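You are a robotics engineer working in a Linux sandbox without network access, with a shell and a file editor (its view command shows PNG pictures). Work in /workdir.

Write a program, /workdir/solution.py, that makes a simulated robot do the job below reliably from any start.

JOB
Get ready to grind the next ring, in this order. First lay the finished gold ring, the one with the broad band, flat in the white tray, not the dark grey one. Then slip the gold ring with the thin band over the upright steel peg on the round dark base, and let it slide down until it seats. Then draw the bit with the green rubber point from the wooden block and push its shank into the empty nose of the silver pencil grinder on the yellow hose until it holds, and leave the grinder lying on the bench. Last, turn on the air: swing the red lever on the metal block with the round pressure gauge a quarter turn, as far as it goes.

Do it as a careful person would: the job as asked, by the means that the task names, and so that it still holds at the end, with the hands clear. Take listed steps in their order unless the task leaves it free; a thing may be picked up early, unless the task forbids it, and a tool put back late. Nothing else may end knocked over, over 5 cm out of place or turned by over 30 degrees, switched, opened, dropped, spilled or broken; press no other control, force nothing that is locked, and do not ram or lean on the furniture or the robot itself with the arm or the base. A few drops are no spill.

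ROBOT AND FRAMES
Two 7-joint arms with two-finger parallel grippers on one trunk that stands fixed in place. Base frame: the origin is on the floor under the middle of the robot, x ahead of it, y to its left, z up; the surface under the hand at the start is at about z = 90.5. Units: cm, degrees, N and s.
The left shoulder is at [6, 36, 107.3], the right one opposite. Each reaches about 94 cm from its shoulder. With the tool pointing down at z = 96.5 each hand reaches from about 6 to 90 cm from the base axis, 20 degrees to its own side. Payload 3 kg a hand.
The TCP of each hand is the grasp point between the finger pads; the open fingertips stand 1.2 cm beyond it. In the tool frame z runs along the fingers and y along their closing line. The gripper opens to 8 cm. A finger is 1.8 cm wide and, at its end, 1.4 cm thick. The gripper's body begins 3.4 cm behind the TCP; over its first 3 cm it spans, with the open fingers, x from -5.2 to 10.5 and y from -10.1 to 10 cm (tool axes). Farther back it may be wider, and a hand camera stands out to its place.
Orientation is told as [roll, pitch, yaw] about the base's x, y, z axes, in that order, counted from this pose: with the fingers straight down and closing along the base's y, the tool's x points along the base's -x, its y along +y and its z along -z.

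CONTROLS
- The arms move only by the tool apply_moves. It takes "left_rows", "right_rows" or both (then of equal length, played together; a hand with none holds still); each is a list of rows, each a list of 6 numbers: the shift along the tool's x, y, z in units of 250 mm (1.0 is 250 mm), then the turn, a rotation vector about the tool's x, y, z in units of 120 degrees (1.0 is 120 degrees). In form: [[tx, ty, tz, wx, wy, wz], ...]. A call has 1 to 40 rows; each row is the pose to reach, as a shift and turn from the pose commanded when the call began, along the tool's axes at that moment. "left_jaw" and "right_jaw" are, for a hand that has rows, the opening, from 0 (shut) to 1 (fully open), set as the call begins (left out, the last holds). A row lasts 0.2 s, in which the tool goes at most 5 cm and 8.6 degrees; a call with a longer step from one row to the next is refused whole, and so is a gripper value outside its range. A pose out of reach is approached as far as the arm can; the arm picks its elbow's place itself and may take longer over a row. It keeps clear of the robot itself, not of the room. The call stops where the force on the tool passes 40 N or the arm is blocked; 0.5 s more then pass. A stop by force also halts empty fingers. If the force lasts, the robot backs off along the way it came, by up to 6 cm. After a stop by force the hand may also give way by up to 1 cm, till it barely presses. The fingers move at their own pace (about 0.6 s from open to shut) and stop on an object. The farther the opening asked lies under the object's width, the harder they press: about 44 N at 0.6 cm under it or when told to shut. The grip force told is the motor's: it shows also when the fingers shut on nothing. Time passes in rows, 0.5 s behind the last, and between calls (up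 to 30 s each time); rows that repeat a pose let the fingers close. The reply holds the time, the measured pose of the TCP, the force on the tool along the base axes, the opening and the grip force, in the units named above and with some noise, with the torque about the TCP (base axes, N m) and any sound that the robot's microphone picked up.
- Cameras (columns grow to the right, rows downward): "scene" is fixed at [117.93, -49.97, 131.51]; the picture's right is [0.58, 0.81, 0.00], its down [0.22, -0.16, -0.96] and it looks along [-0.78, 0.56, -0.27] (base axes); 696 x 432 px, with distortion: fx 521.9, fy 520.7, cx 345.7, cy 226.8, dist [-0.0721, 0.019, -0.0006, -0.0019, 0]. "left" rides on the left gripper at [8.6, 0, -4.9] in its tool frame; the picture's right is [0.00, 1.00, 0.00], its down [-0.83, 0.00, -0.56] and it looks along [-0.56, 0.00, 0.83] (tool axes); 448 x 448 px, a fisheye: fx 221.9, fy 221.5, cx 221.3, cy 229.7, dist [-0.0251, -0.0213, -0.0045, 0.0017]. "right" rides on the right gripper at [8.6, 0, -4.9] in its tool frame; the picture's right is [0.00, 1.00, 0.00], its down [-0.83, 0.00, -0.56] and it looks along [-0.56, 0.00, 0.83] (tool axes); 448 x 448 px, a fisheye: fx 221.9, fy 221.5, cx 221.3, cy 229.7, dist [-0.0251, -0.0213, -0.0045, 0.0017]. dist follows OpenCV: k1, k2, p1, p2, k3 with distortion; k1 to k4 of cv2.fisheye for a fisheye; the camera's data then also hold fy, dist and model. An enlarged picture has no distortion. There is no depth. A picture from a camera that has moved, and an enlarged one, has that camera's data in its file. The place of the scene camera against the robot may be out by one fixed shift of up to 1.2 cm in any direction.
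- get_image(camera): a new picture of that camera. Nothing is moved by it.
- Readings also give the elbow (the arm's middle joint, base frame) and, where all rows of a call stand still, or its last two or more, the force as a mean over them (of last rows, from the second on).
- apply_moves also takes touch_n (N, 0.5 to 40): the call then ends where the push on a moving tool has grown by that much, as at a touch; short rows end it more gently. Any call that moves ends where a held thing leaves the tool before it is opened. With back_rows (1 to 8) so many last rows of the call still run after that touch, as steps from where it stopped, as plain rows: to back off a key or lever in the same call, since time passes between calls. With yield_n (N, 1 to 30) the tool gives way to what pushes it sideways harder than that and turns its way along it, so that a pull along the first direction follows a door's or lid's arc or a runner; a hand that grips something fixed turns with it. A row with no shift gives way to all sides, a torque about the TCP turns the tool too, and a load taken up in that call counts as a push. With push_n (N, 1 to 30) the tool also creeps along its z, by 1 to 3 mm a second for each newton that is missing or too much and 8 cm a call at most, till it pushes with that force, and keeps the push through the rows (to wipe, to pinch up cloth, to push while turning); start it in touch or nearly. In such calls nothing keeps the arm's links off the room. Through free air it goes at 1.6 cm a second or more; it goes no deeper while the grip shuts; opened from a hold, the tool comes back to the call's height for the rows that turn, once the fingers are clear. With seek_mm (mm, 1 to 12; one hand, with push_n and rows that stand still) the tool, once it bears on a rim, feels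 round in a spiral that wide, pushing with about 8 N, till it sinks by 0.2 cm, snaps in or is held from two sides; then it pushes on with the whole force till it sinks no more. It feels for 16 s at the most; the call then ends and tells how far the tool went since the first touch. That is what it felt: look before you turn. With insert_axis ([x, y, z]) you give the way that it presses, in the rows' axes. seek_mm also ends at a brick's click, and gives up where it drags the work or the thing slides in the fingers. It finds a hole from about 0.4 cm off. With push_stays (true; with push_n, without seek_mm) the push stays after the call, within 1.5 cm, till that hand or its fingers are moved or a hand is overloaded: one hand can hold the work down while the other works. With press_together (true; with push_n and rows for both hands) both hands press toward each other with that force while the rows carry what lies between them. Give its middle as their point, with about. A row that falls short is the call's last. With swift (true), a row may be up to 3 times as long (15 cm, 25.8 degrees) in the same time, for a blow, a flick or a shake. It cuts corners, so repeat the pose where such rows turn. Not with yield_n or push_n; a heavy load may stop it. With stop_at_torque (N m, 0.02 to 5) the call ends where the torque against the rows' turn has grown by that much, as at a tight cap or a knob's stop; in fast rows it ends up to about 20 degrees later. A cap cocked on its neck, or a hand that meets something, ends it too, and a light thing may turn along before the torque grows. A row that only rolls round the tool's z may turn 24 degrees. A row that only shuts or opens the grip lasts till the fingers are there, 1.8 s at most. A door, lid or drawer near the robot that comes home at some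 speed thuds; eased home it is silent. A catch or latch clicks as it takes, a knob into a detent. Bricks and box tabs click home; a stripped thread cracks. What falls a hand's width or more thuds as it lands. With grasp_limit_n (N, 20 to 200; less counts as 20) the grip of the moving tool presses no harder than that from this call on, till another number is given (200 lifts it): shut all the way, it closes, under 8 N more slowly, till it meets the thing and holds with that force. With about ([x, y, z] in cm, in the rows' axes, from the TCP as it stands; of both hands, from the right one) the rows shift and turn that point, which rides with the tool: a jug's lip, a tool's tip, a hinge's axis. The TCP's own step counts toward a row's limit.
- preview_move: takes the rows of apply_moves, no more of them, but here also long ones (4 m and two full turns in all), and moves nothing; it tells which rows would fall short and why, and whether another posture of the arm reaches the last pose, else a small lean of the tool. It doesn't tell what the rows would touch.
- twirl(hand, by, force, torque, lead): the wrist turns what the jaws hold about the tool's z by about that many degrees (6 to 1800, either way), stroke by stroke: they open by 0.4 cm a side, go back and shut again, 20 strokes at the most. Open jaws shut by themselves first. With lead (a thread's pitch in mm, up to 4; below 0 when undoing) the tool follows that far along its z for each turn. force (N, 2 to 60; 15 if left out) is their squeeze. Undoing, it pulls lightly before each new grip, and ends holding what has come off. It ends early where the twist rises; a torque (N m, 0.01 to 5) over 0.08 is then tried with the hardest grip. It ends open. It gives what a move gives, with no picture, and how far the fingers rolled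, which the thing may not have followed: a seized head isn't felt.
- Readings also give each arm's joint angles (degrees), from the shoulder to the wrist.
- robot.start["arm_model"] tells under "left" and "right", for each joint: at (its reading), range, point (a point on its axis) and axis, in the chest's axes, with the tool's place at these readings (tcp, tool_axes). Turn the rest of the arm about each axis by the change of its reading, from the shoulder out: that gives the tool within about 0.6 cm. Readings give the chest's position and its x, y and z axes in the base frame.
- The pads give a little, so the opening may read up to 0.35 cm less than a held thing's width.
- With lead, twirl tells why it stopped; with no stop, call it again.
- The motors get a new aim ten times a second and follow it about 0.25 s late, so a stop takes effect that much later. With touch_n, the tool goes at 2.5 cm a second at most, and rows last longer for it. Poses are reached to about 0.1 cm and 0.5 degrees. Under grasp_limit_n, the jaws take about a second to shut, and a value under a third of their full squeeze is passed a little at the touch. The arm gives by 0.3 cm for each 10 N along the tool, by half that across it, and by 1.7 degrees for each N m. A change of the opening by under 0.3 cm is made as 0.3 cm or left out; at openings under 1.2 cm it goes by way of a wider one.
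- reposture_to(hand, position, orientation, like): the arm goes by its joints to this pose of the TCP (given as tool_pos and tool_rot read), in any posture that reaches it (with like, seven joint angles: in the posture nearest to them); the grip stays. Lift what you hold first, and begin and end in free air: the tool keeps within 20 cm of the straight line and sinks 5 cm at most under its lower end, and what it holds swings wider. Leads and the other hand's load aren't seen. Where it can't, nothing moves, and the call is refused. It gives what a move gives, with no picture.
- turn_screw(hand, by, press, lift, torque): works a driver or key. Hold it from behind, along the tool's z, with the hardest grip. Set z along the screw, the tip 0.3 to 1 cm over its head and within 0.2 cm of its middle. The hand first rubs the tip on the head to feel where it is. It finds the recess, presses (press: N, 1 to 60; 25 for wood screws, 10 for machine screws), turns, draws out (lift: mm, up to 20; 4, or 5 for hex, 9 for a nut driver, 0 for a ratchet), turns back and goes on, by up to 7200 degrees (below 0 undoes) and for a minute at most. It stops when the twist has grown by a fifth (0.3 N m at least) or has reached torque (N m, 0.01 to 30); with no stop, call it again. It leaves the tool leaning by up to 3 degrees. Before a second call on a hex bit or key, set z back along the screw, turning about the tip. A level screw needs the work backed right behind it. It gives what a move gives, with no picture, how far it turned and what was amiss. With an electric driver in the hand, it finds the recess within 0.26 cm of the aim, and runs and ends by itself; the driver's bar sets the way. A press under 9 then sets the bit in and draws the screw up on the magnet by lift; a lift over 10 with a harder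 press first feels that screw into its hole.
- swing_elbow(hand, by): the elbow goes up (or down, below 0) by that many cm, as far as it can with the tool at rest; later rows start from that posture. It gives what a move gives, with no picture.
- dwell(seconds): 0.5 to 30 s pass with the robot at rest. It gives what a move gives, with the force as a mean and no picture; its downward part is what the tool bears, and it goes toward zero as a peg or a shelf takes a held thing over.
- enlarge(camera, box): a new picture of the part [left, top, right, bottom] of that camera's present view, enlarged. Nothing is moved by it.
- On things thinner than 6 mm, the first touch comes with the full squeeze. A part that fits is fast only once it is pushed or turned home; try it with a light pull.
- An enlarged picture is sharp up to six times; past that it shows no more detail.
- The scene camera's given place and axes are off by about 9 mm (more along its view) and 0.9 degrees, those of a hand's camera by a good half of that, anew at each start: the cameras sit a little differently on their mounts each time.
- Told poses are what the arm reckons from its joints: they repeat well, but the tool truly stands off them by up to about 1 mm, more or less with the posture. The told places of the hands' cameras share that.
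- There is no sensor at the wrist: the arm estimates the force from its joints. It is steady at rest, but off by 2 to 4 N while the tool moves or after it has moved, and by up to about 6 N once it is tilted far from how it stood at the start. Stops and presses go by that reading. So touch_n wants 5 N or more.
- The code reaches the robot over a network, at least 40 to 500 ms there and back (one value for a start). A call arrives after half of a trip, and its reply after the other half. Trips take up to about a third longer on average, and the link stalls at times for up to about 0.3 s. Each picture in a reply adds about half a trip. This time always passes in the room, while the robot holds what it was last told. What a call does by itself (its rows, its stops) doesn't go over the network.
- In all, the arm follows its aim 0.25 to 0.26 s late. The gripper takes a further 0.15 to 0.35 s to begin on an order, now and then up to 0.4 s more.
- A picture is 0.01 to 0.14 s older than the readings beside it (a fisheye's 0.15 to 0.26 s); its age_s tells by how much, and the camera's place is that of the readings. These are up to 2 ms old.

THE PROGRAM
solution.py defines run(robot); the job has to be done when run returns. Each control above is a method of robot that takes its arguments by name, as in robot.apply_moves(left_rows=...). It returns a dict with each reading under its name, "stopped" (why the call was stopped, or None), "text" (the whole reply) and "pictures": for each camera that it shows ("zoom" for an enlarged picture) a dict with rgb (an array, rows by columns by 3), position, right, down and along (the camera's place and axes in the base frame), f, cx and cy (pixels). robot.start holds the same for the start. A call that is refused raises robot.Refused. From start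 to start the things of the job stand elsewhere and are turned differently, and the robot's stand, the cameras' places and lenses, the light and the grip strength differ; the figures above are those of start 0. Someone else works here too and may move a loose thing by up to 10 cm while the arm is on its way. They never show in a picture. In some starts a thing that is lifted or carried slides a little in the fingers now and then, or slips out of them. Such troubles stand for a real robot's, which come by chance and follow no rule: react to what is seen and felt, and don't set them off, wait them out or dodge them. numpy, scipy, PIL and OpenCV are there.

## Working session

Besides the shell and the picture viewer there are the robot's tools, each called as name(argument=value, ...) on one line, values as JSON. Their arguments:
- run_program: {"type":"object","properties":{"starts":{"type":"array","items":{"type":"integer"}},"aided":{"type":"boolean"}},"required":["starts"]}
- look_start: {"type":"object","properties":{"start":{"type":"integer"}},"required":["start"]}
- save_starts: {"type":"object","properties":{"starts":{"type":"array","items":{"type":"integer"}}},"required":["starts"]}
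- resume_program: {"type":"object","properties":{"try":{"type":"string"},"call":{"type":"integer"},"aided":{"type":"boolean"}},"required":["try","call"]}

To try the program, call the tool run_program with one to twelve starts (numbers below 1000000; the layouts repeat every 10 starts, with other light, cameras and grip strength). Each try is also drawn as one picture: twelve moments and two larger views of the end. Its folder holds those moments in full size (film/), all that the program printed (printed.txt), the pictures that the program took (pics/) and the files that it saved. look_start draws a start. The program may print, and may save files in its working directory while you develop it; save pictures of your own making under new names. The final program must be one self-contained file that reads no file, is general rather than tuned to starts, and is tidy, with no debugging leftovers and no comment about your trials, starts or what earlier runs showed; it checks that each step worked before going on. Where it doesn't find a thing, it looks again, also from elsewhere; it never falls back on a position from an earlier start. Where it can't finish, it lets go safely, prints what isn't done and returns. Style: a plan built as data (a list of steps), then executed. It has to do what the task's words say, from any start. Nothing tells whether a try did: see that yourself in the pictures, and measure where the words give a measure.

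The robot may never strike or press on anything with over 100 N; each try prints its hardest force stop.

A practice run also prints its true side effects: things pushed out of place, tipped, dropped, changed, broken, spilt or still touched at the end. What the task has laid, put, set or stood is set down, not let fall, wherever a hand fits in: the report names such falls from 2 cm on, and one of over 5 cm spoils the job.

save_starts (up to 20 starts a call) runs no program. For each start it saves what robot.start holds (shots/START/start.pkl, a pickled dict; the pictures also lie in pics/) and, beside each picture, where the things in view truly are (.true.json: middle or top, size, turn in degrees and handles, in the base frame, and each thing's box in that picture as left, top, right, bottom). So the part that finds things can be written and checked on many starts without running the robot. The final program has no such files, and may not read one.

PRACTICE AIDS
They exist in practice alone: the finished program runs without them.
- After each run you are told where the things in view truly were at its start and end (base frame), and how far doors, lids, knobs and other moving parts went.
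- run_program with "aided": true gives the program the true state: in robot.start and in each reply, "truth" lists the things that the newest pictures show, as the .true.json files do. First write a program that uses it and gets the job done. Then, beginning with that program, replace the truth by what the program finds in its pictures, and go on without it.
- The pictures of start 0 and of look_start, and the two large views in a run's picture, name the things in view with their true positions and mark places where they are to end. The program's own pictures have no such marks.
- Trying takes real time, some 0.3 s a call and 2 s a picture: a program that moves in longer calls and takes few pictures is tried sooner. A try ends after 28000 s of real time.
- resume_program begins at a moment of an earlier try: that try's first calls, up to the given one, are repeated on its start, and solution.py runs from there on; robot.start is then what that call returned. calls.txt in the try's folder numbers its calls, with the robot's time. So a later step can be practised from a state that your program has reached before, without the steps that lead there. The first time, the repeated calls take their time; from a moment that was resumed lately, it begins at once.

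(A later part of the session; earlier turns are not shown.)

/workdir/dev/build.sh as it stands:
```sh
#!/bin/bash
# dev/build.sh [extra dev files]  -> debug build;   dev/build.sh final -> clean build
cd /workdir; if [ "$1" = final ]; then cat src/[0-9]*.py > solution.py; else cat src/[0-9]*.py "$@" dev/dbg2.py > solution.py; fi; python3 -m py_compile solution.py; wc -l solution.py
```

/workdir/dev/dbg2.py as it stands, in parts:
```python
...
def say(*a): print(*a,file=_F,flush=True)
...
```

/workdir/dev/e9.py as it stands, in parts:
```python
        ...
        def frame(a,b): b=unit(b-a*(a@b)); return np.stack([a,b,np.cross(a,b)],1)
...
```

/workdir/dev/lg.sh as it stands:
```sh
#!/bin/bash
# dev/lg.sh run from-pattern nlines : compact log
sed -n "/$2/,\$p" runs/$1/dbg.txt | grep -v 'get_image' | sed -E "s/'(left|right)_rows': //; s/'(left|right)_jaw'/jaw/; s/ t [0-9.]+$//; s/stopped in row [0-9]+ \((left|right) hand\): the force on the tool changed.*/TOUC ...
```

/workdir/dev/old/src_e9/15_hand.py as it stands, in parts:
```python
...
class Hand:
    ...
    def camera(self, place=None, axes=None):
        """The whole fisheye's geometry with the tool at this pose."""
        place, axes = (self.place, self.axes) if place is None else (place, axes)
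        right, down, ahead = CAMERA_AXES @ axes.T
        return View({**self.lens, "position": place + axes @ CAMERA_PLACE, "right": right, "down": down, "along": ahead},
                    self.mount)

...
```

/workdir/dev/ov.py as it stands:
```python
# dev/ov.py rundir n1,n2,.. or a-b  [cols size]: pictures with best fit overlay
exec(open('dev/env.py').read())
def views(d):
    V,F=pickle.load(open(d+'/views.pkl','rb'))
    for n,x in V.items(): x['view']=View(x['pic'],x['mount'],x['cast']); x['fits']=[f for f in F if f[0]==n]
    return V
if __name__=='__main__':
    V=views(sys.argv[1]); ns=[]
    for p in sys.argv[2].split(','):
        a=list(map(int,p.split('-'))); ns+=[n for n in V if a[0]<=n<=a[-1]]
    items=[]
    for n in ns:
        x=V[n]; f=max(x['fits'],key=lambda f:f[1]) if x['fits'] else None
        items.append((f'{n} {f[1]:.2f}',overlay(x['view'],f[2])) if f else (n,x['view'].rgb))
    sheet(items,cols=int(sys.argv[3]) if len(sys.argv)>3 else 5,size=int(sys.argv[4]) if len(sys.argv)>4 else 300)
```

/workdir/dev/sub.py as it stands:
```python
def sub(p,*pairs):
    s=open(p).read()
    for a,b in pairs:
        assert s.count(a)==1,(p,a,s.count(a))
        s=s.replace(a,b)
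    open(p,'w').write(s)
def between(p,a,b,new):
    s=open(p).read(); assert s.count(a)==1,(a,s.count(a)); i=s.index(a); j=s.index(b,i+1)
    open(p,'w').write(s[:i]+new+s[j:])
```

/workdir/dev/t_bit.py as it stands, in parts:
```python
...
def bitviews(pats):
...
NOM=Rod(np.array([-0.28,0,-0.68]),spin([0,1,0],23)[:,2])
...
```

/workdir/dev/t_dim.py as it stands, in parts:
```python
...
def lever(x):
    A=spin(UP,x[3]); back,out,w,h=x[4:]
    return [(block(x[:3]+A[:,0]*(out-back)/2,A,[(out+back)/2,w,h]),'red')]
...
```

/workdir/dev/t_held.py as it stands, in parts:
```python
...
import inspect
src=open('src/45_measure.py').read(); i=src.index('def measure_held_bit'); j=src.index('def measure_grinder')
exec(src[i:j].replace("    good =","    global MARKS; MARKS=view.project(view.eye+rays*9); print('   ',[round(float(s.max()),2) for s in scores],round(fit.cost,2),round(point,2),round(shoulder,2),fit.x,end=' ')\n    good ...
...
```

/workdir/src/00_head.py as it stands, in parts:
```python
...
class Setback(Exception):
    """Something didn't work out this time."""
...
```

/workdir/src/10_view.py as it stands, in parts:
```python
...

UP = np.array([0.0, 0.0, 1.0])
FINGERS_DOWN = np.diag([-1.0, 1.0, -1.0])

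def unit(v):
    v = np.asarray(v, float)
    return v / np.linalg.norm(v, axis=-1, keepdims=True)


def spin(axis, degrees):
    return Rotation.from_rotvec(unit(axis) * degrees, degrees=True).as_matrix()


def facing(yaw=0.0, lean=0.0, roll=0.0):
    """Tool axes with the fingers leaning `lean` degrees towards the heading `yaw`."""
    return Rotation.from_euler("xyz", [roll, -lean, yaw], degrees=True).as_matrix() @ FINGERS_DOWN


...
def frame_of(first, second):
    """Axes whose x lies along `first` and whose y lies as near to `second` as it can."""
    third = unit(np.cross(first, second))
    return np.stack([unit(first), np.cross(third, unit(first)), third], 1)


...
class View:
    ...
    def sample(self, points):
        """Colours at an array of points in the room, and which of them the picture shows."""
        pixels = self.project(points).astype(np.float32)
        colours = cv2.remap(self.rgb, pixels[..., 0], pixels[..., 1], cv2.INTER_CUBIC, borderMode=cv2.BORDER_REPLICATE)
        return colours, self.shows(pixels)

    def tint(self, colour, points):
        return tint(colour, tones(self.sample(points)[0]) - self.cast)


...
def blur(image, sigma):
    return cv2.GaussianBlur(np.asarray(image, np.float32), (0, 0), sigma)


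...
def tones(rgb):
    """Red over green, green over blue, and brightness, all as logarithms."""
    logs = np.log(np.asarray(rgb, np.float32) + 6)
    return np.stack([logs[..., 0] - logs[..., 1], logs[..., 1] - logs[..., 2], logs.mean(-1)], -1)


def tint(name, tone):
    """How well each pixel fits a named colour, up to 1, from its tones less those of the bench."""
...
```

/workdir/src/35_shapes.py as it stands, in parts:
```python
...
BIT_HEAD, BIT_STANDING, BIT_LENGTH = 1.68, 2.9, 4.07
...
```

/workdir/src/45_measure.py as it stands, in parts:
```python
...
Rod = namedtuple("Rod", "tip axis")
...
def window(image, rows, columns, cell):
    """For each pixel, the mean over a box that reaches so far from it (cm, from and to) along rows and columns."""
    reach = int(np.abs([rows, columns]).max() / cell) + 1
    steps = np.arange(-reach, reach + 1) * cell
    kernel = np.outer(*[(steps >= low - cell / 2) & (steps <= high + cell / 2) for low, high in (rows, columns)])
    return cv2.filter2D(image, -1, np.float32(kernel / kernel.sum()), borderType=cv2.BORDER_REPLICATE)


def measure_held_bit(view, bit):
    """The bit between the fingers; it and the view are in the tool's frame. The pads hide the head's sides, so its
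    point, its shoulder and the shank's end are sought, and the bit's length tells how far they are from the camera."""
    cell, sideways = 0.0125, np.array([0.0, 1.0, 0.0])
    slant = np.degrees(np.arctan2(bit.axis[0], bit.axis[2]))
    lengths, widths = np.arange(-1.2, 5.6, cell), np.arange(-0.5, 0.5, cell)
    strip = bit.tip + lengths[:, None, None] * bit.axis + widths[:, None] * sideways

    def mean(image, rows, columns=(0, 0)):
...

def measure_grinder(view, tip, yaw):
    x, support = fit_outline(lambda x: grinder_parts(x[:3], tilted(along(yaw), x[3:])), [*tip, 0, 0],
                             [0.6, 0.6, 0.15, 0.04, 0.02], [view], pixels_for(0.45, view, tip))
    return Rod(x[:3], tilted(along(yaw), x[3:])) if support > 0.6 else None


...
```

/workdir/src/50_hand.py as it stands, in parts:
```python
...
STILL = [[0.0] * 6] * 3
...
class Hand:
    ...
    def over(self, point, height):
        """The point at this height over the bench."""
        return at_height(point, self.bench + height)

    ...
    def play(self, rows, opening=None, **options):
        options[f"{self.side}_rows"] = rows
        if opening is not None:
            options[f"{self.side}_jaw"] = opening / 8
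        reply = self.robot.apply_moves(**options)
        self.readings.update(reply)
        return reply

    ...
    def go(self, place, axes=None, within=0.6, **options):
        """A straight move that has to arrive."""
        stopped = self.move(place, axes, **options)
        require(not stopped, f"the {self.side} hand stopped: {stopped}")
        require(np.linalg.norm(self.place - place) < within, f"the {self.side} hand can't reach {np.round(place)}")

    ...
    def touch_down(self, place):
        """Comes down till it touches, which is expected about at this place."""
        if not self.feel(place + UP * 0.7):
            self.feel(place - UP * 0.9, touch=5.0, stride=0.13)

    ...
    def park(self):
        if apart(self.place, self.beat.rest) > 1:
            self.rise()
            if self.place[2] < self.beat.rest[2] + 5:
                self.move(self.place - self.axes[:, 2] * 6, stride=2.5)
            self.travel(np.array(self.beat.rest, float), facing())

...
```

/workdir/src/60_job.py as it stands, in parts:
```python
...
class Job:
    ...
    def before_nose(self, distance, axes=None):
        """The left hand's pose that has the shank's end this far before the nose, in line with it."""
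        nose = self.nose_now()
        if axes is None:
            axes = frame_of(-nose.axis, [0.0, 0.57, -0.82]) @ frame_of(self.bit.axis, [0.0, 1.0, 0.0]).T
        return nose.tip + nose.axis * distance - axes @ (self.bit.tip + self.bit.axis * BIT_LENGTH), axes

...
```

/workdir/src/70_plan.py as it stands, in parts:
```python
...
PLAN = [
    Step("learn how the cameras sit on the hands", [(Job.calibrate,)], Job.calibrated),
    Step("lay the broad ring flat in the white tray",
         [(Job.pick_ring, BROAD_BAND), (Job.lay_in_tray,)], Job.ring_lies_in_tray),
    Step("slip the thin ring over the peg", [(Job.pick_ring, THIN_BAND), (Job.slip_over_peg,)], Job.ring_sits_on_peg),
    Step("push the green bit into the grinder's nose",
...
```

```bash
cd /workdir && python3 - <<'EOF'
exec(open('dev/sub.py').read())
between('src/45_measure.py','def measure_held_bit(','def measure_grinder(','''def bit_marks(view, bit):
    """Rays to the point, the shoulder and the shank's end of a bit that lies about like this one, if they show."""
    cell = 0.0125
    lengths, widths = np.arange(-1.2, 5.6, cell), np.arange(-0.5, 0.5, cell)
    strip = bit.tip + lengths[:, None, None] * bit.axis + widths[:, None] * SIDEWAYS

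    def mean(image, rows, columns):
        return window(image, rows, columns, cell)

    green = view.tint("green", strip)
    step = mean(green, (0, 0.15), (-0.05, 0.05)) - mean(green, (-0.15, 0), (-0.05, 0.05))
    head = [mean(green, (0.2, 1.4), (-0.2, 0.2)) - mean(green, (-0.8, -0.1), (-0.1, 0.1)) + step,
            mean(green, (-1.0, -0.2), (-0.3, 0.3)) - step]
    point, shoulder = (np.unravel_index(score.argmax(), score.shape) for score in head)

    # The shank is smooth from the shoulder on, so the first edge across it is its end, whatever lies behind.
    slopes = np.linalg.norm(np.gradient(blur(tones(view.sample(strip)[0]), 1.5), axis=(0, 1)), axis=-1)
    crosswise, lengthwise = np.log1p(np.minimum(slopes, 0.06) / 0.01)
    flanks = sum(weight * mean(lengthwise, (0.3, 2.0), (at - 0.01, at + 0.01))[shoulder[0]]
                 for at, weight in ((-0.22, -1), (-0.14, 1), (0.14, 1), (0.22, -1)))
    column = np.where(np.abs(widths - widths[shoulder[1]]) < 0.12, flanks, -9).argmax()
    edges = mean(crosswise, (0, 0), (-0.1, 0.1))[:, column]
    rows = np.flatnonzero(np.abs(lengths - lengths[point[0]] - BIT_LENGTH) < 0.5)
    firsts = np.array([edges[row] - edges[row - 60:row - 7].max() for row in rows])
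    if min(score.max() for score in head) < 1.2 or firsts.max(initial=0) < 0.5:
        return None
    return unit([strip[point], strip[shoulder], strip[rows[firsts.argmax()], column]] - view.eye)


def measure_held_bit(view, bit):
    """The bit between the fingers; it and the view are in the tool's frame. The pads hide the head's sides, so the
    bit's length has to tell how far it is from the camera."""
    rays, slant = bit_marks(view, bit), np.degrees(np.arctan2(bit.axis[0], bit.axis[2]))
    if rays is None:
        return None

    def misses(x):
        outward, _, axis = spin(SIDEWAYS, x[3]).T
        radii = [-0.095, 0.31, 0.15] * np.sign(rays @ axis)
        rims = x[:3] + np.outer([0, BIT_HEAD, BIT_LENGTH], axis) + np.outer(radii, outward)
        off = np.cross(rims - view.eye, rays) / [[0.015], [0.04], [0.015]]
        return np.r_[off[:, 1], off[2, [0, 2]], (x[3] - slant) / 4, (x[:3] - bit.tip) @ outward / 0.12]

    fit = least_squares(misses, [*bit.tip, slant])
    return Rod(fit.x[:3], spin(SIDEWAYS, fit.x[3])[:, 2]) if fit.cost < 8 else None


''')
sub('src/10_view.py',('UP = np.array([0.0, 0.0, 1.0])\n','SIDEWAYS, UP = np.array([0.0, 1.0, 0.0]), np.array([0.0, 0.0, 1.0])\n'))
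sub('src/60_job.py',('frame_of(self.bit.axis, [0.0, 1.0, 0.0])','frame_of(self.bit.axis, SIDEWAYS)'))
EOF
cat > dev/t_bit3.py <<'EOF'
exec(open('dev/t_bit.py').read().split("if __name__=='__main__':\n    B=")[0])
last=None
for n,v,r in bitviews(sys.argv[1:]):
    b=measure_held_bit(v,NOM); o=np.array([float(x) for x in re.findall(r'-?\d+\.\d*',r)])
    if n[:2]!=last: print(); print(n[:2],end=' '); last=n[:2]
    e=lambda t,a:(t+unit(a)*BIT_LENGTH)
    print('None' if b is None else e(*b),'(old %.2f)'%e(o[:3],o[3:])[0] if len(o) else '',end=' ')
EOF
python3 dev/t_bit3.py 'runs/01[56]_*' 'runs/022_*'
```

```text
30 [1.25 0.07 3.16] (old 1.24) [1.26 0.08 3.16] (old 1.24) 
32 [1.2  0.1  3.09] (old 1.23) [1.21 0.1  3.12] (old 1.28) 
33 [1.24 0.04 3.11] (old 1.24) [1.21 0.03 3.12] (old 1.26) 
34 [1.29 0.01 3.13] (old 1.25) [1.29 0.02 3.13] (old 1.31) 
35 [1.22 0.05 3.15] (old 1.25) [1.24 0.02 3.12] (old 1.22) 
36 [ 1.23 -0.    3.19] (old 1.24) [1.21 0.01 3.19] (old 1.22) 
37 [1.3  0.04 3.1 ] (old 1.32) [1.3  0.04 3.1 ] (old 1.29) 
38 [1.28 0.   3.16] (old 1.29) [ 1.3  -0.01  3.16] (old 1.29) 
39 [1.17 0.03 3.12] (old 1.19) [1.2  0.04 3.11] (old 1.21) 
46 [1.25 0.06 3.12] (old 1.30) [1.27 0.07 3.1 ] (old 1.29) [1.43 0.05 3.02] (old 1.44) [1.43 0.05 3.01]  [1.45 0.04 3.  ]  [1.43 0.05 3.02] (old 1.45) [1.43 0.05 3.01] (old 1.44) [1.45 0.04 3.  ]  [1.43 0.06 3.01] (old 1.17) [1.37 0.05 3.03] (old 1.27) 
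48 [ 1.25 -0.    3.27]  [ 1.25 -0.01  3.27] (old 1.57) [ 1.23 -0.01  3.28]  [1.22 0.01 3.27]  [1.22 0.   3.27]  [ 1.25 -0.    3.26]  [1.22 0.   3.27]  
49 [1.32 0.   3.25] (old 1.34) [1.35 0.   3.24] (old 1.36) 
50 [1.24 0.04 3.1 ] (old 1.24) [1.21 0.02 3.12] (old 1.28) 
51 [ 1.37 -0.01  3.31] (old 1.39) [ 1.35 -0.01  3.31] (old 1.40) 
52 [1.25 0.08 3.16] (old 1.25) [1.25 0.08 3.15] (old 1.26) 
53 [1.26 0.03 3.14] (old 1.29) [1.26 0.03 3.14] (old 1.25) 
```

```bash
cd /workdir && grep -B16 -A3 -m1 '!!!' runs/022_start52/dbg.txt | cut -c1-200 | sed -E "s/'(left|right)_rows': //"; python3 - <<'EOF'
exec(open('dev/ov.py').read().split("if __name__")[0])
import re
def nums(s): return np.array([float(x) for x in re.findall(r'-?\d+\.\d*|-?\d+',s)])
for d in sorted(glob.glob('runs/01[56]*')+glob.glob('runs/022*')):
    L=open(d+'/dbg.txt').read().split('\n'); V=views(d); o=[]
    for k,l in enumerate(L):
        if 'measure_ring (' in l and 'enlarge' in L[k-1]:
            x=V[int(L[k-1].split()[0])]
            if x['width']<2.4:
                r=nums(l.split('measure_ring')[1]); o.append(f"{'B' if r[6]>.5 else 't'}{((r[:3]-x['place'])@x['axes'])[[0,2]]} w{x['width']}")
    print(d[-2:],'bench %.2f'%x['bench'],*o)
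EOF
grep -h "'touch_n': 5.0" runs/01[56]*/dbg.txt runs/022*/dbg.txt | sed -E 's/.*\} \[[^,]*, [^,]*, ([0-9.]*)\].*F(\[[^]]*\]) w([0-9.]*) (stopped in row [0-9]+)?.*(changed|passed).*/\1 \2 \3 \5/' | head -50 | column -c 200
```

```text
    search (([52.75 49.   91.6 ] -6))
73 L {3} [52.45, 29.19, 102.75] [-0.1, 0.0, -10.1] F[1.1, -0.3, -0.2] w3.29   t 102.6
74 L {'touch_n': 8.0, 18} [52.46, 29.19, 94.34] [-0.1, 0.0, -10.1] F[-0.1, -0.7, 1.3] w3.29   t 106.8
75 enlarge {'camera': 'left', 'box': [176, 233, 258, 315]}
    search (([52.38 28.99 90.7 ] 0))
 q0.99 q0.98    measure_ring ([52.5  29.17 90.66] [ 0.01 -0.    1.  ] 0.38)
76 L {2} [52.48, 29.19, 93.59] [-0.1, 0.0, -10.1] F[-0.4, 1.5, 0.6] w3.29   t 108.1
77 L {'touch_n': 8.0, 5} [52.47, 29.1, 92.34] [-0.1, 0.0, -10.1] F[0.7, 0.6, 0.0] w3.29   t 109.7
78 L {'touch_n': 5.0, 14} [52.52, 29.09, 91.66] [-0.1, 0.0, -10.1] F[1.8, 1.0, 1.5] w3.28 stopped in row 7 (left hand): the force on the tool changed by as much as was asked; the commande
79 L {3, 'left_jaw': 0.0} [52.52, 29.09, 91.67] [-0.1, 0.0, -10.1] F[1.7, 1.2, 1.3] w1.97   t 113.3
80 L {4} [52.47, 29.15, 94.16] [-0.1, 0.0, -10.1] F[-0.1, 0.3, -1.2] w1.97   t 114.7
81 enlarge {'camera': 'left', 'box': [175, 265, 259, 349]}
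 q0.99 q1.00    measure_ring ([52.54 29.22 93.05] [-0. -0.  1.] 0.38)
    search (([46.8  4.6 92.2] 0) ([ 71.  -21.4  92.2] 0))
82 L {6} [52.45, 29.13, 102.7] [-0.1, 0.0, -10.1] F[0.0, -0.9, 0.2] w1.97   t 116.9
83 L {12} [48.02, 9.72, 102.68] [0.0, 0.0, -2.0] F[-0.4, 1.7, 1.8] w0.0 stopped in row 9 (left hand): the held thing left the tool; the commanded pose is now the measured one thud t 119.2
!!! the left hand stopped: stopped in row 9 (left hand): the held thing left the tool; the commanded pose is now the measured one
84 L {12} [48.0, 50.03, 113.97] [-0.3, 10.0, -0.3] F[1.6, 0.6, 0.1] w0.0   t 122.2
85 get_image {'camera': 'left'}
86 L {8} [48.08, 25.92, 113.88] [0.2, 9.9, 0.3] F[0.4, 0.3, 0.6] w0.0   t 124.5
30 bench 90.55 B[-0.11  0.96] w1.99 B[-0.18  0.92] w1.99 t[-0.04  1.  ] w1.96 t[-0.05  0.99] w1.96
31 bench 90.49 B[-0.08  0.98] w2.0 B[-0.14  1.03] w2.0 t[-0.08  1.09] w1.95 t[-0.04  1.08] w1.95
32 bench 90.46 B[-0.04  1.07] w2.02 B[-0.05  1.08] w2.02 t[-0.03  1.09] w1.99 t[0.   1.07] w1.99
33 bench 90.47 B[-0.09  1.11] w2.02 B[-0.06  1.08] w2.02 t[-0.07  1.15] w1.95 t[-0.08  1.14] w1.95
34 bench 90.54 B[-0.11  1.15] w1.94 B[-0.17  1.17] w1.94 t[-0.12  1.18] w1.97 t[-0.09  1.18] w1.97
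35 bench 90.45 B[-0.17  1.21] w1.94 B[-0.16  1.23] w1.94 t[-0.1   1.26] w1.94 t[-0.11  1.27] w1.94
36 bench 90.53 B[-0.08  1.18] w1.95 B[-0.04  1.14] w1.95 t[-0.01  1.21] w1.92 t[-0.    1.18] w1.92
37 bench 90.36 B[-0.12  1.32] w1.99 B[-0.15  1.33] w1.99 t[-0.05  1.34] w1.87 t[-0.11  1.41] w1.87
38 bench 90.57 B[-0.09  0.87] w1.97 B[-0.21  0.93] w1.97 t[-0.18  0.98] w1.95 t[-0.12  0.95] w1.95
39 bench 90.46 B[-0.14  0.98] w1.95 B[-0.04  1.21] w1.85 t[-0.09  1.07] w1.95 t[-0.11  1.09] w1.95
46 bench 90.50 B[0.14 1.2 ] w1.84 B[0.11 1.23] w1.84 t[-0.08  1.2 ] w1.96 t[-0.04  1.18] w1.96
47 bench 90.50 B[-0.07  1.14] w1.88 B[-0.    1.12] w1.88 t[-0.1   1.22] w1.86 t[-0.07  1.21] w1.85 t[-0.09  1.17] w1.85 t[-0.02  1.21] w1.85 t[-0.06  1.2 ] w1.85
48 bench 90.42 B[-0.15  0.98] w1.96 B[-0.11  1.05] w1.87 t[-0.09  1.05] w2.0 t[-0.05  1.04] w1.87
49 bench 90.43 B[-0.05  0.94] w2.0 B[-0.06  0.91] w2.0 t[-0.12  1.02] w2.0 t[-0.13  0.99] w2.0
50 bench 90.47 B[-0.05  1.04] w1.97 B[-0.11  1.09] w1.94 t[-0.07  1.09] w1.94 t[-0.06  1.08] w1.94
51 bench 90.53 B[-0.19  0.84] w2.02 B[-0.21  0.88] w1.96 t[-0.03  0.87] w1.99 t[-0.04  0.87] w1.99
52 bench 90.40 B[-0.07  1.03] w2.02 B[-0.1   1.04] w2.02 t[-0.06  1.11] w1.97 t[-0.08  1.07] w2.02 t[-0.25  1.11] w2.02
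53 bench 90.48 B[-0.12  1.16] w2.01 B[-0.13  1.15] w2.01 t[-0.15  1.22] w1.96 t[-0.14  1.22] w1.96bash: column: command not found
```

```bash
cd /workdir && sed -i 's/touch=5.0, stride=0.13)/touch=5.0, stride=0.09)/' src/50_hand.py
cat > dev/x_dropgrinder.py <<'EOF'


# ---- dev: let the grinder fall, then carry on
def _dropg(job):
    if hasattr(job,'dropped'): return
    h=job.right; r=np.random.default_rng(int(abs(h.mount[0])*1e6)); f=r.uniform(.2,1.2)
    p=h.over(job.lever.place+[-8,24,0],12.5); f=min(f,1)
    h.go(h.place+(p-h.place)*f,facing(90*f,35*f),stride=1.5,turn=5.0); h.play(STILL*2,4.0); h.play(STILL,0.0); job.dropped=True; say('DROP',f); raise Setback('dropped')
def _dropg2(job):
    if hasattr(job,'dropped2'): return
    h=job.right; job.left.park(); h.play(STILL*2,4.0); h.play(STILL,0.0); job.dropped2=True; say('DROP2'); raise Setback('dropped')
del PLAN[1:3]
PLAN[1].actions.insert(3,(_dropg,)); PLAN[2].actions.insert(0,(_dropg2,))
TRIES=3
EOF
dev/build.sh dev/x_dropgrinder.py
```

```text
1530 solution.py
```

run_program(starts=[44,47,52], aided=true)

```text
start 44: the program ran to its end; ended at 298 s after 160 calls; force stops 0; side effects: grinder was dropped, not set down; picture: runs/024_start44/film.png
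truly, at the start (base frame, cm): broad cast ring middle [48.1, 15.8, 90.8], turned -10.0 degrees; white ring tray top [51.1, 47.1, 90.8], turned -98.0 degrees; rough ring middle [41.5, 20.6, 90.7], turned -155.0 degrees; steel ring peg top [48.7, -8.0, 94.4], turned 92.0 degrees; pencil air grinder middle [62.5, -10.2, 91.5], turned 80.0 degrees; red air cock middle [69.0, -33.8, 96.7], turned to 0.0 degrees (shut 0.0, open 90.0); wooden ring stick middle [66.8, 26.0, 91.6], turned 94.0 degrees; steel ring peg middle [48.7, -8.0, 94.7], turned 92.0 degrees
truly, at the end (base frame, cm): broad cast ring middle [48.1, 15.8, 90.8], turned -10.0 degrees; white ring tray top [51.1, 47.1, 90.8], turned -98.0 degrees; rough ring middle [41.5, 20.6, 90.7], turned -155.0 degrees; steel ring peg top [48.7, -8.0, 94.4], turned 92.0 degrees; pencil air grinder middle [62.5, -10.3, 91.4], turned 88.0 degrees; red air cock middle [70.8, -32.0, 96.7], turned to 90.0 degrees (shut 0.0, open 90.0); white ring tray middle [51.1, 47.1, 91.3], turned -98.0 degrees; wooden ring stick middle [66.8, 26.0, 91.6], turned 94.0 degrees; vice jaw middle [38.2, -62.0, 97.5], slid to -0.0 (shut 0.0, open 8.0); yellow polishing cloth middle [75.2, 40.2, 90.6], its own corners [[84.0, 31.8, 90.6], [83.6, 48.5, 90.7], [66.9, 48.3, 90.8], [67.2, 31.7, 90.6]], 100% lying open; red rouge bar middle [75.0, 19.0, 91.6], turned 100.0 degrees; vice screw bar middle [30.7, -62.0, 95.1], turned to -0.0 degrees (shut 0.0, open 200.0); cotton polishing mop middle [71.0, -50.6, 102.0], turned to 0.0 degrees (shut 0.0, open 360.0); white felt bob middle [80.9, 10.1, 93.5], turned 94.0 degrees; press ram middle [88.0, 56.0, 104.2], slid to 0.0 (shut 0.0, open 4.2); blow gun trigger middle [66.6, -1.3, 91.4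], turned to -0.0 degrees (shut 0.0, open 14.0)
truly, parts that move: red air cock turns from 0 (shut) to 90 (open) degrees: 0 at the start, 0 to 90 on the way, 90 at the end; vice jaw slides from 0 (shut) to 80 (open) mm: -0 at the start, -0 to -0 on the way, -0 at the end; vice screw bar turns from 0 (shut) to 200 (open) degrees: -0 at the start, -0 to -0 on the way, -0 at the end; cotton polishing mop turns from 0 (shut) to 360 (open) degrees: 0 at the start, 0 to 0 on the way, 0 at the end; blow gun trigger turns from 0 (shut) to 14 (open) degrees: -0 at the start, -0 to -0 on the way, -0 at the end; knurled throttle collar turns from 0 (shut) to 90 (open) degrees: 0 at the start, 0 to 0 on the way, 0 at the end; press ram slides from 0 (shut) to 42 (open) mm: 0 at the start, 0 to 0 on the way, 0 at the end; press lever turns from 0 (shut) to 110 (open) degrees: -0 at the start, -0 to -0 on the way, -0 at the end
Setback while trying to push the green bit into the grinder's nose: dropped
Setback while trying to push the green bit into the grinder's nose: the grinder's nose isn't where the hand held it
Setback while trying to leave the grinder lying on the bench: dropped
All done.

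start 47: the program ran to its end; ended at 265 s after 152 calls; force stops 0; side effects: none; picture: runs/024_start47/film.png
truly, at the start (base frame, cm): broad cast ring middle [35.0, 40.0, 90.8], turned 12.0 degrees; white ring tray top [50.0, 41.6, 90.8], turned -80.0 degrees; rough ring middle [53.2, 6.7, 90.7], turned -176.0 degrees; steel ring peg top [45.9, 25.5, 94.4], turned 102.0 degrees; pencil air grinder middle [57.5, -5.2, 91.5], turned 80.0 degrees; red air cock middle [64.0, -28.8, 96.7], turned to 0.0 degrees (shut 0.0, open 90.0); steel ring peg middle [45.9, 25.5, 94.7], turned 102.0 degrees; wooden ring stick middle [61.8, 31.0, 91.6], turned 94.0 degrees; white ring tray middle [50.0, 41.6, 91.3], turned -80.0 degrees; knurled throttle collar middle [55.2, -5.1, 91.4], turned to 0.0 degrees (shut 0.0, open 90.0); red rouge bar middle [70.0, 24.0, 91.6], turned 100.0 degrees; yellow grinder hose middle [66.2, -16.8, 91.8]; blow gun trigger middle [62.2, 3.7, 91.4], turned to -0.0 degrees (shut 0.0, open 14.0)
truly, at the end (base frame, cm): broad cast ring middle [35.0, 40.0, 90.8], turned 12.0 degrees; white ring tray top [50.0, 41.6, 90.8], turned -80.0 degrees; rough ring middle [53.2, 6.7, 90.7], turned -176.0 degrees; steel ring peg top [45.9, 25.5, 94.4], turned 102.0 degrees; pencil air grinder middle [59.1, -5.4, 91.6], turned 81.0 degrees; red air cock middle [65.8, -27.0, 96.7], turned to 90.0 degrees (shut 0.0, open 90.0); white ring tray middle [50.0, 41.6, 91.3], turned -80.0 degrees; steel ring peg middle [45.9, 25.5, 94.7], turned 102.0 degrees; wooden ring stick middle [61.8, 31.0, 91.6], turned 94.0 degrees; red rouge bar middle [70.0, 24.0, 91.6], turned 100.0 degrees; vice jaw middle [33.2, -57.0, 97.5], slid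 to -0.0 (shut 0.0, open 8.0); yellow polishing cloth middle [70.2, 45.2, 90.6], its own corners [[79.0, 36.8, 90.6], [78.6, 53.5, 90.7], [61.9, 53.3, 90.8], [62.2, 36.7, 90.6]], 100% lying open; cotton polishing mop middle [66.0, -45.6, 102.0], turned to 0.0 degrees (shut 0.0, open 360.0); vice screw bar middle [25.7, -57.0, 95.1], turned to -0.0 degrees (shut 0.0, open 200.0); white felt bob middle [76.0, 15.0, 93.5], turned 97.0 degrees; blow gun trigger middle [62.3, 3.5, 91.4], turned to -0.0 degrees (shut 0.0, open 14.0)
truly, parts that move: red air cock turns from 0 (shut) to 90 (open) degrees: 0 at the start, 0 to 90 on the way, 90 at the end; knurled throttle collar turns from 0 (shut) to 90 (open) degrees: 0 at the start, 0 to 0.2 on the way, 0 at the end; blow gun trigger turns from 0 (shut) to 14 (open) degrees: -0 at the start, -0 to -0 on the way, -0 at the end; vice jaw slides from 0 (shut) to 80 (open) mm: -0 at the start, -0 to -0 on the way, -0 at the end; cotton polishing mop turns from 0 (shut) to 360 (open) degrees: 0 at the start, 0 to 0 on the way, 0 at the end; vice screw bar turns from 0 (shut) to 200 (open) degrees: -0 at the start, -0 to -0 on the way, -0 at the end; press ram slides from 0 (shut) to 42 (open) mm: 0 at the start, 0 to 0 on the way, 0 at the end; blue cleaner button slides from 0 (shut) to 2 (open) mm: -0 at the start, -0 to -0 on the way, -0 at the end
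Setback while trying to push the green bit into the grinder's nose: dropped
Setback while trying to leave the grinder lying on the bench: dropped
All done.

start 52: the program ran to its end; ended at 270 s after 160 calls; force stops 0; side effects: rubber bit tipped; picture: runs/024_start52/film.png
truly, at the start (base frame, cm): broad cast ring middle [57.4, 31.4, 90.8], turned 157.0 degrees; white ring tray top [53.0, 48.7, 90.8], turned -6.0 degrees; rough ring middle [52.5, 29.2, 90.7], turned 154.0 degrees; steel ring peg top [46.7, 4.6, 94.4], turned 23.0 degrees; pencil air grinder middle [67.5, -5.2, 91.5], turned 80.0 degrees; red air cock middle [74.0, -28.7, 96.7], turned to 0.0 degrees (shut 0.0, open 90.0); cotton polishing mop middle [76.0, -45.5, 102.0], turned to 0.0 degrees (shut 0.0, open 360.0); steel ring peg middle [46.7, 4.6, 94.7], turned 23.0 degrees; yellow grinder hose middle [76.3, -16.8, 91.8]; knurled throttle collar middle [65.2, -5.1, 91.4], turned to 0.0 degrees (shut 0.0, open 90.0); wooden ring stick middle [71.8, 31.0, 91.6], turned 94.0 degrees; white ring tray middle [53.0, 48.7, 91.3], turned -6.0 degrees; blue blow gun hose middle [81.8, -4.8, 91.0]; blow gun trigger middle [72.2, 3.7, 91.4], turned to -0.0 degrees (shut 0.0, open 14.0); blue blow gun middle [74.6, 6.5, 91.4], turned 90.0 degrees; red rouge bar middle [80.0, 24.0, 91.6], turned 100.0 degrees
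truly, at the end (base frame, cm): broad cast ring middle [57.4, 31.4, 90.8], turned 157.0 degrees; white ring tray top [53.0, 48.7, 90.8], turned -6.0 degrees; rough ring middle [52.5, 29.2, 90.7], turned 154.0 degrees; steel ring peg top [46.7, 4.6, 94.4], turned 23.0 degrees; pencil air grinder middle [66.8, -2.4, 91.4], turned 156.0 degrees; red air cock middle [74.0, -28.7, 96.7], turned to 0.0 degrees (shut 0.0, open 90.0); white ring tray middle [53.0, 48.7, 91.3], turned -6.0 degrees; vice jaw middle [43.2, -57.0, 97.5], slid to -0.0 (shut 0.0, open 8.0); wooden ring stick middle [71.8, 31.0, 91.6], turned 94.0 degrees; green rubber point middle [58.8, 12.8, 90.8], turned 108.0 degrees; vice screw bar middle [35.7, -57.0, 95.1], turned to -0.0 degrees (shut 0.0, open 200.0); steel ring peg middle [46.7, 4.6, 94.7], turned 23.0 degrees; red rouge bar middle [80.0, 24.0, 91.6], turned 100.0 degrees; yellow polishing cloth middle [80.2, 45.3, 90.6], its own corners [[89.0, 36.8, 90.6], [88.6, 53.6, 90.7], [71.9, 53.4, 90.8], [72.2, 36.7, 90.6]], 100% lying open; cotton polishing mop middle [76.0, -45.5, 102.0], turned to 0.0 degrees (shut 0.0, open 360.0); blow gun trigger middle [72.2, 3.7, 91.4], turned to -0.0 degrees (shut 0.0, open 14.0)
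truly, parts that move: red air cock turns from 0 (shut) to 90 (open) degrees: 0 at the start, 0 to 0 on the way, 0 at the end; cotton polishing mop turns from 0 (shut) to 360 (open) degrees: 0 at the start, 0 to 0 on the way, 0 at the end; knurled throttle collar turns from 0 (shut) to 90 (open) degrees: 0 at the start, 0 to 0 on the way, -0 at the end; blow gun trigger turns from 0 (shut) to 14 (open) degrees: -0 at the start, -0 to -0 on the way, -0 at the end; vice jaw slides from 0 (shut) to 80 (open) mm: -0 at the start, -0 to -0 on the way, -0 at the end; vice screw bar turns from 0 (shut) to 200 (open) degrees: -0 at the start, -0 to -0 on the way, -0 at the end; press ram slides from 0 (shut) to 42 (open) mm: 0 at the start, 0 to 0 on the way, 0 at the end; bench scale tare button slides from 0 (shut) to 2 (open) mm: -0 at the start, -0 to -0 on the way, -0 at the end
Setback while trying to push the green bit into the grinder's nose: the left hand stopped: stopped in row 8 (left hand): the held thing left the tool; the commanded pose is now the measured one
Setback while trying to push the green bit into the grinder's nose: the right hand stopped: stopped in row 5 (left hand): the held thing left the tool; the commanded pose is now the measured one
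Setback while trying to push the green bit into the grinder's nose: dropped
Not done: push the green bit into the grinder's nose; leave the grinder lying on the bench; turn on the air
```

```bash
cd /workdir && dev/lg.sh 024_start44 'DROP ' 200 165 | grep -v "^ *search\|enlarge" | awk '/ T /{if($2=="pencil")last=$0; next} {if(last!="")print last; last=""; print}' | sed -E 's/ F\[[^]]*\]//' | head -110
```

```text
DROP 0.6117427425965303
!!! dropped
78 R {2} [61.9, -8.87, 102.72] [-0.1, -21.3, 55.1] w0.0  
79 R {10} [54.05, -6.01, 114.11] [0.1, 5.1, 0.1] w0.0  
81 R {5} [65.99, -10.0, 113.89] [-0.2, -7.8, 0.1] w0.0  
83 R {9, jaw: 0.42} [62.29, -8.43, 106.49] [-0.3, 15.0, 53.8] w3.39  
 q0.80    measure_grinder ([65.01 -4.22 91.51] [ 0.59  0.8  -0.  ])
85 R {5} [61.04, -9.7, 95.46] [0.2, -0.2, 53.7] w3.39  
86 R {'touch_n': 8.0, 9} [61.02, -9.66, 92.35] [0.3, -0.2, 53.8] w3.39  
87 R {'touch_n': 5.0, 19} [60.96, -9.63, 91.75] [0.2, -0.2, 53.8] w3.39 TOUCH
88 R {2} [60.92, -9.66, 91.85] [0.2, -0.2, 53.8] w3.39  
89 R {3, jaw: 0.0} [60.92, -9.64, 91.86] [0.2, -0.2, 53.8] w1.65  
      T pencil air grinder [61.6, -8.7, 91.4] 91
90 R {6} [60.9, -9.64, 97.85] [0.2, -0.2, 53.8] w1.65  
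      T pencil air grinder [61.6, -8.7, 97.3] 91
91 R {11} [61.13, -8.04, 102.95] [0.1, -34.8, 89.5] w1.65  
      T pencil air grinder [61.2, -6.8, 103.2] 56
92 L {10} [58.73, 7.98, 113.49] [-57.5, -12.8, 19.5] w0.55  
      T pencil air grinder [61.1, -6.8, 103.2] 56
93 L {4} [61.22, 3.34, 110.51] [-57.5, -12.8, 19.5] w0.55  
      T pencil air grinder [61.2, -6.8, 103.2] 56
 q..    measure_nose ([ 61.04  -1.77 106.63] [-0.01  0.83  0.55])
    measure_held_bit ([-0.35  0.03 -0.58] [0.41 0.   0.91])
96 L {3} [60.91, 2.18, 109.21] [-58.9, -13.4, 20.8] w0.55  
      T pencil air grinder [61.2, -6.9, 103.2] 56
97 L {2} [60.98, 2.08, 109.26] [-58.9, -13.4, 20.8] w0.55  
      T pencil air grinder [61.2, -6.9, 103.1] 56
98 L {2} [60.91, 2.0, 109.16] [-59.0, -13.4, 21.4] w0.55  
      T pencil air grinder [61.2, -6.9, 103.1] 56
 q0.46    measure_nose None
!!! the grinder's nose isn't where the hand held it
100 R {2} [61.09, -8.03, 102.95] [-0.2, -34.8, 90.1] w1.65  
      T pencil air grinder [61.1, -6.8, 103.2] 56
101 L {4} [58.34, 8.49, 113.42] [-59.1, -13.5, 20.9] w0.55  
      T pencil air grinder [61.1, -6.7, 103.2] 56
102 L {4} [60.81, 3.96, 110.39] [-59.1, -13.5, 20.9] w0.55  
      T pencil air grinder [61.1, -6.8, 103.2] 56
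 q..    measure_nose ([ 61.08  -0.66 107.36] [-0.01  0.83  0.56])
    measure_held_bit ([-0.37  0.02 -0.6 ] [0.41 0.   0.91])
105 L {2} [60.92, 3.17, 109.93] [-58.7, -13.4, 21.4] w0.55  
 q0.86    measure_nose ([ 60.98  -0.58 107.38] [0.   0.83 0.55])
    measure_held_bit ([-0.36  0.04 -0.56] [0.41 0.   0.91])
108 L {2} [60.81, 2.81, 109.74] [-58.5, -13.8, 20.8] w0.55  
109 L {'touch_n': 6.0, 16} [60.92, 1.68, 109.0] [-58.5, -13.9, 21.1] w0.55 TOUCH
      T pencil air grinder [61.1, -7.0, 103.1] 56
110 L {'push_n': 20, 'seek_mm': 3, 'insert_axis': [0.43, -0.01, 0.9], 3} [61.15, 0.48, 108.17] [-58.6, -14.1, 21.8] w0.55 stopped in row 3 (left h
   TEXT time_s: 190.2 | left_tool_pos: [61.15, 0.48, 108.17] | left_tool_rot: [-58.6, -14.1, 21.8] | left_wrist_force: [-1.3, 0.4, -0.1] | left_mean force: [-1.47, 7
      T pencil air grinder [61.3, -7.6, 102.6] 56
 q..    measure_nose ([ 61.41  -1.52 106.73] [0.02 0.84 0.55])
    bare_shank 1.42
112 L {2} [61.13, 0.5, 108.2] [-58.6, -14.2, 21.8] w0.55  
      T pencil air grinder [61.2, -7.6, 102.6] 56
113 L {3, jaw: 0.23} [61.13, 0.5, 108.2] [-58.6, -14.1, 21.8] w1.83  
114 L {4} [61.15, 3.05, 109.87] [-58.6, -14.2, 21.8] w1.83  
 q0.84    measure_nose ([ 61.3   -1.42 106.77] [-0.02  0.83  0.56])
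    bare_shank 1.30
116 L {4} [58.54, 7.48, 112.86] [-58.6, -14.2, 21.8] w1.83  
117 L {10} [51.95, 34.05, 112.02] [-0.3, 0.0, 0.1] w1.83  
      T pencil air grinder [61.3, -7.6, 102.6] 56
118 R {6, jaw: 0.5} [61.22, -8.85, 102.38] [0.6, -34.6, 89.0] w4.03  thud
      T pencil air grinder [61.7, -6.3, 91.4] 91
119 R {3, jaw: 0.0} [61.22, -8.85, 102.38] [0.6, -34.6, 89.0] w0.0  
      T pencil air grinder [61.7, -6.4, 91.4] 91
DROP2
!!! dropped
120 R {2} [61.25, -8.86, 102.81] [0.6, -34.6, 89.0] w0.0  
121 R {14} [45.94, -14.97, 116.95] [0.1, 4.7, -0.1] w0.0  
123 R {5} [58.07, -19.02, 117.01] [-0.2, -7.8, -0.1] w0.0  
125 R {13, jaw: 0.42} [60.71, -3.75, 106.38] [-0.1, 14.9, 84.3] w3.39  
 q0.70    measure_grinder ([62.5   1.15 91.65] [ 0.17  0.99 -0.01])
127 R {5} [61.36, -5.6, 95.5] [0.1, -0.1, 79.8] w3.39  
128 R {'touch_n': 8.0, 9} [61.35, -5.55, 92.37] [0.1, -0.1, 79.9] w3.39  
129 R {'touch_n': 5.0, 19} [61.32, -5.54, 91.73] [0.1, 0.0, 79.8] w3.39 TOUCH
130 R {2} [61.33, -5.53, 91.83] [0.1, -0.1, 79.9] w3.39  
131 R {3, jaw: 0.0} [61.33, -5.54, 91.82] [0.1, -0.1, 79.8] w1.48  
      T pencil air grinder [61.2, -6.3, 91.4] 91
132 R {6} [61.31, -5.5, 97.76] [0.1, -0.1, 79.9] w1.48  
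      T pencil air grinder [61.2, -6.3, 97.3] 91
133 R {4} [61.32, -5.55, 102.79] [0.1, -0.1, 79.8] w1.48  
      T pencil air grinder [61.2, -6.3, 102.3] 90
134 R {18} [63.28, -10.21, 102.78] [-0.1, 0.1, -1.9] w1.48  
      T pencil air grinder [62.5, -10.2, 102.3] 91
135 R {'touch_n': 8.0, 28} [63.24, -10.22, 92.19] [-0.1, 0.1, -1.9] w1.48  
      T pencil air grinder [62.5, -10.2, 91.7] 91
136 R {'touch_n': 5.0, 19} [63.25, -10.19, 91.84] [0.0, -0.1, -2.2] w1.48 TOUCH
      T pencil air grinder [62.5, -10.2, 91.4] 90
137 R {3, jaw: 0.35} [63.25, -10.19, 91.83] [0.0, -0.1, -2.2] w2.78  
      T pencil air grinder [62.5, -10.3, 91.4] 90
138 R {7} [63.18, -10.25, 102.75] [0.0, -0.1, -2.2] w2.78  
139 R {13, jaw: 0.42} [60.92, -3.74, 106.44] [-0.1, 15.2, 84.2] w3.39  
141 R {13} [49.96, -12.03, 116.0] [0.4, 5.1, -0.3] w3.39  
143 R {5} [62.04, -15.93, 115.99] [-0.4, -7.8, 0.3] w3.39  
145 R {5, jaw: 0.42} [65.04, -11.0, 106.45] [0.2, 14.5, -3.1] w3.39  
 q0.94    measure_grinder ([ 69.94 -10.51  91.19] [ 1.   -0.02 -0.01])
148 R {6} [63.0, -28.41, 108.87] [0.1, 0.1, -19.9] w3.39  
 q0.97    measure_lever ([ 69.07 -32.07  96.68] 270.22)
150 R {11, jaw: 0.0} [65.34, -37.36, 106.21] [3.9, 11.8, -89.2] w0.0  
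151 R {5} [66.29, -37.47, 99.66] [3.9, 11.8, -89.0] w0.0  
152 R {'touch_n': 8.0, 7} [66.31, -37.49, 97.13] [3.8, 11.8, -89.1] w0.0  
153 R {'touch_n': 20, 18} [71.65, -34.39, 97.15] [3.8, 11.8, -89.1] w0.0  
154 R {'touch_n': 10.0, 14} [71.76, -33.64, 97.12] [3.8, 11.6, -89.3] w0.0  
155 R {2} [71.83, -33.81, 97.22] [3.9, 11.8, -89.0] w0.0  
156 R {4} [70.75, -33.86, 106.18] [3.9, 11.8, -89.1] w0.0  
157 R {11} [63.04, -28.28, 108.84] [0.1, 0.2, -19.7] w0.0  
 q1.00    measure_lever ([ 69.1  -32.01  96.72] 359.83)
159 R {4} [63.07, -28.33, 114.87] [0.1, 0.2, -19.8] w0.0  
160 R {8} [41.92, -41.88, 121.99] [-0.3, -0.3, 0.1] w0.0  
```

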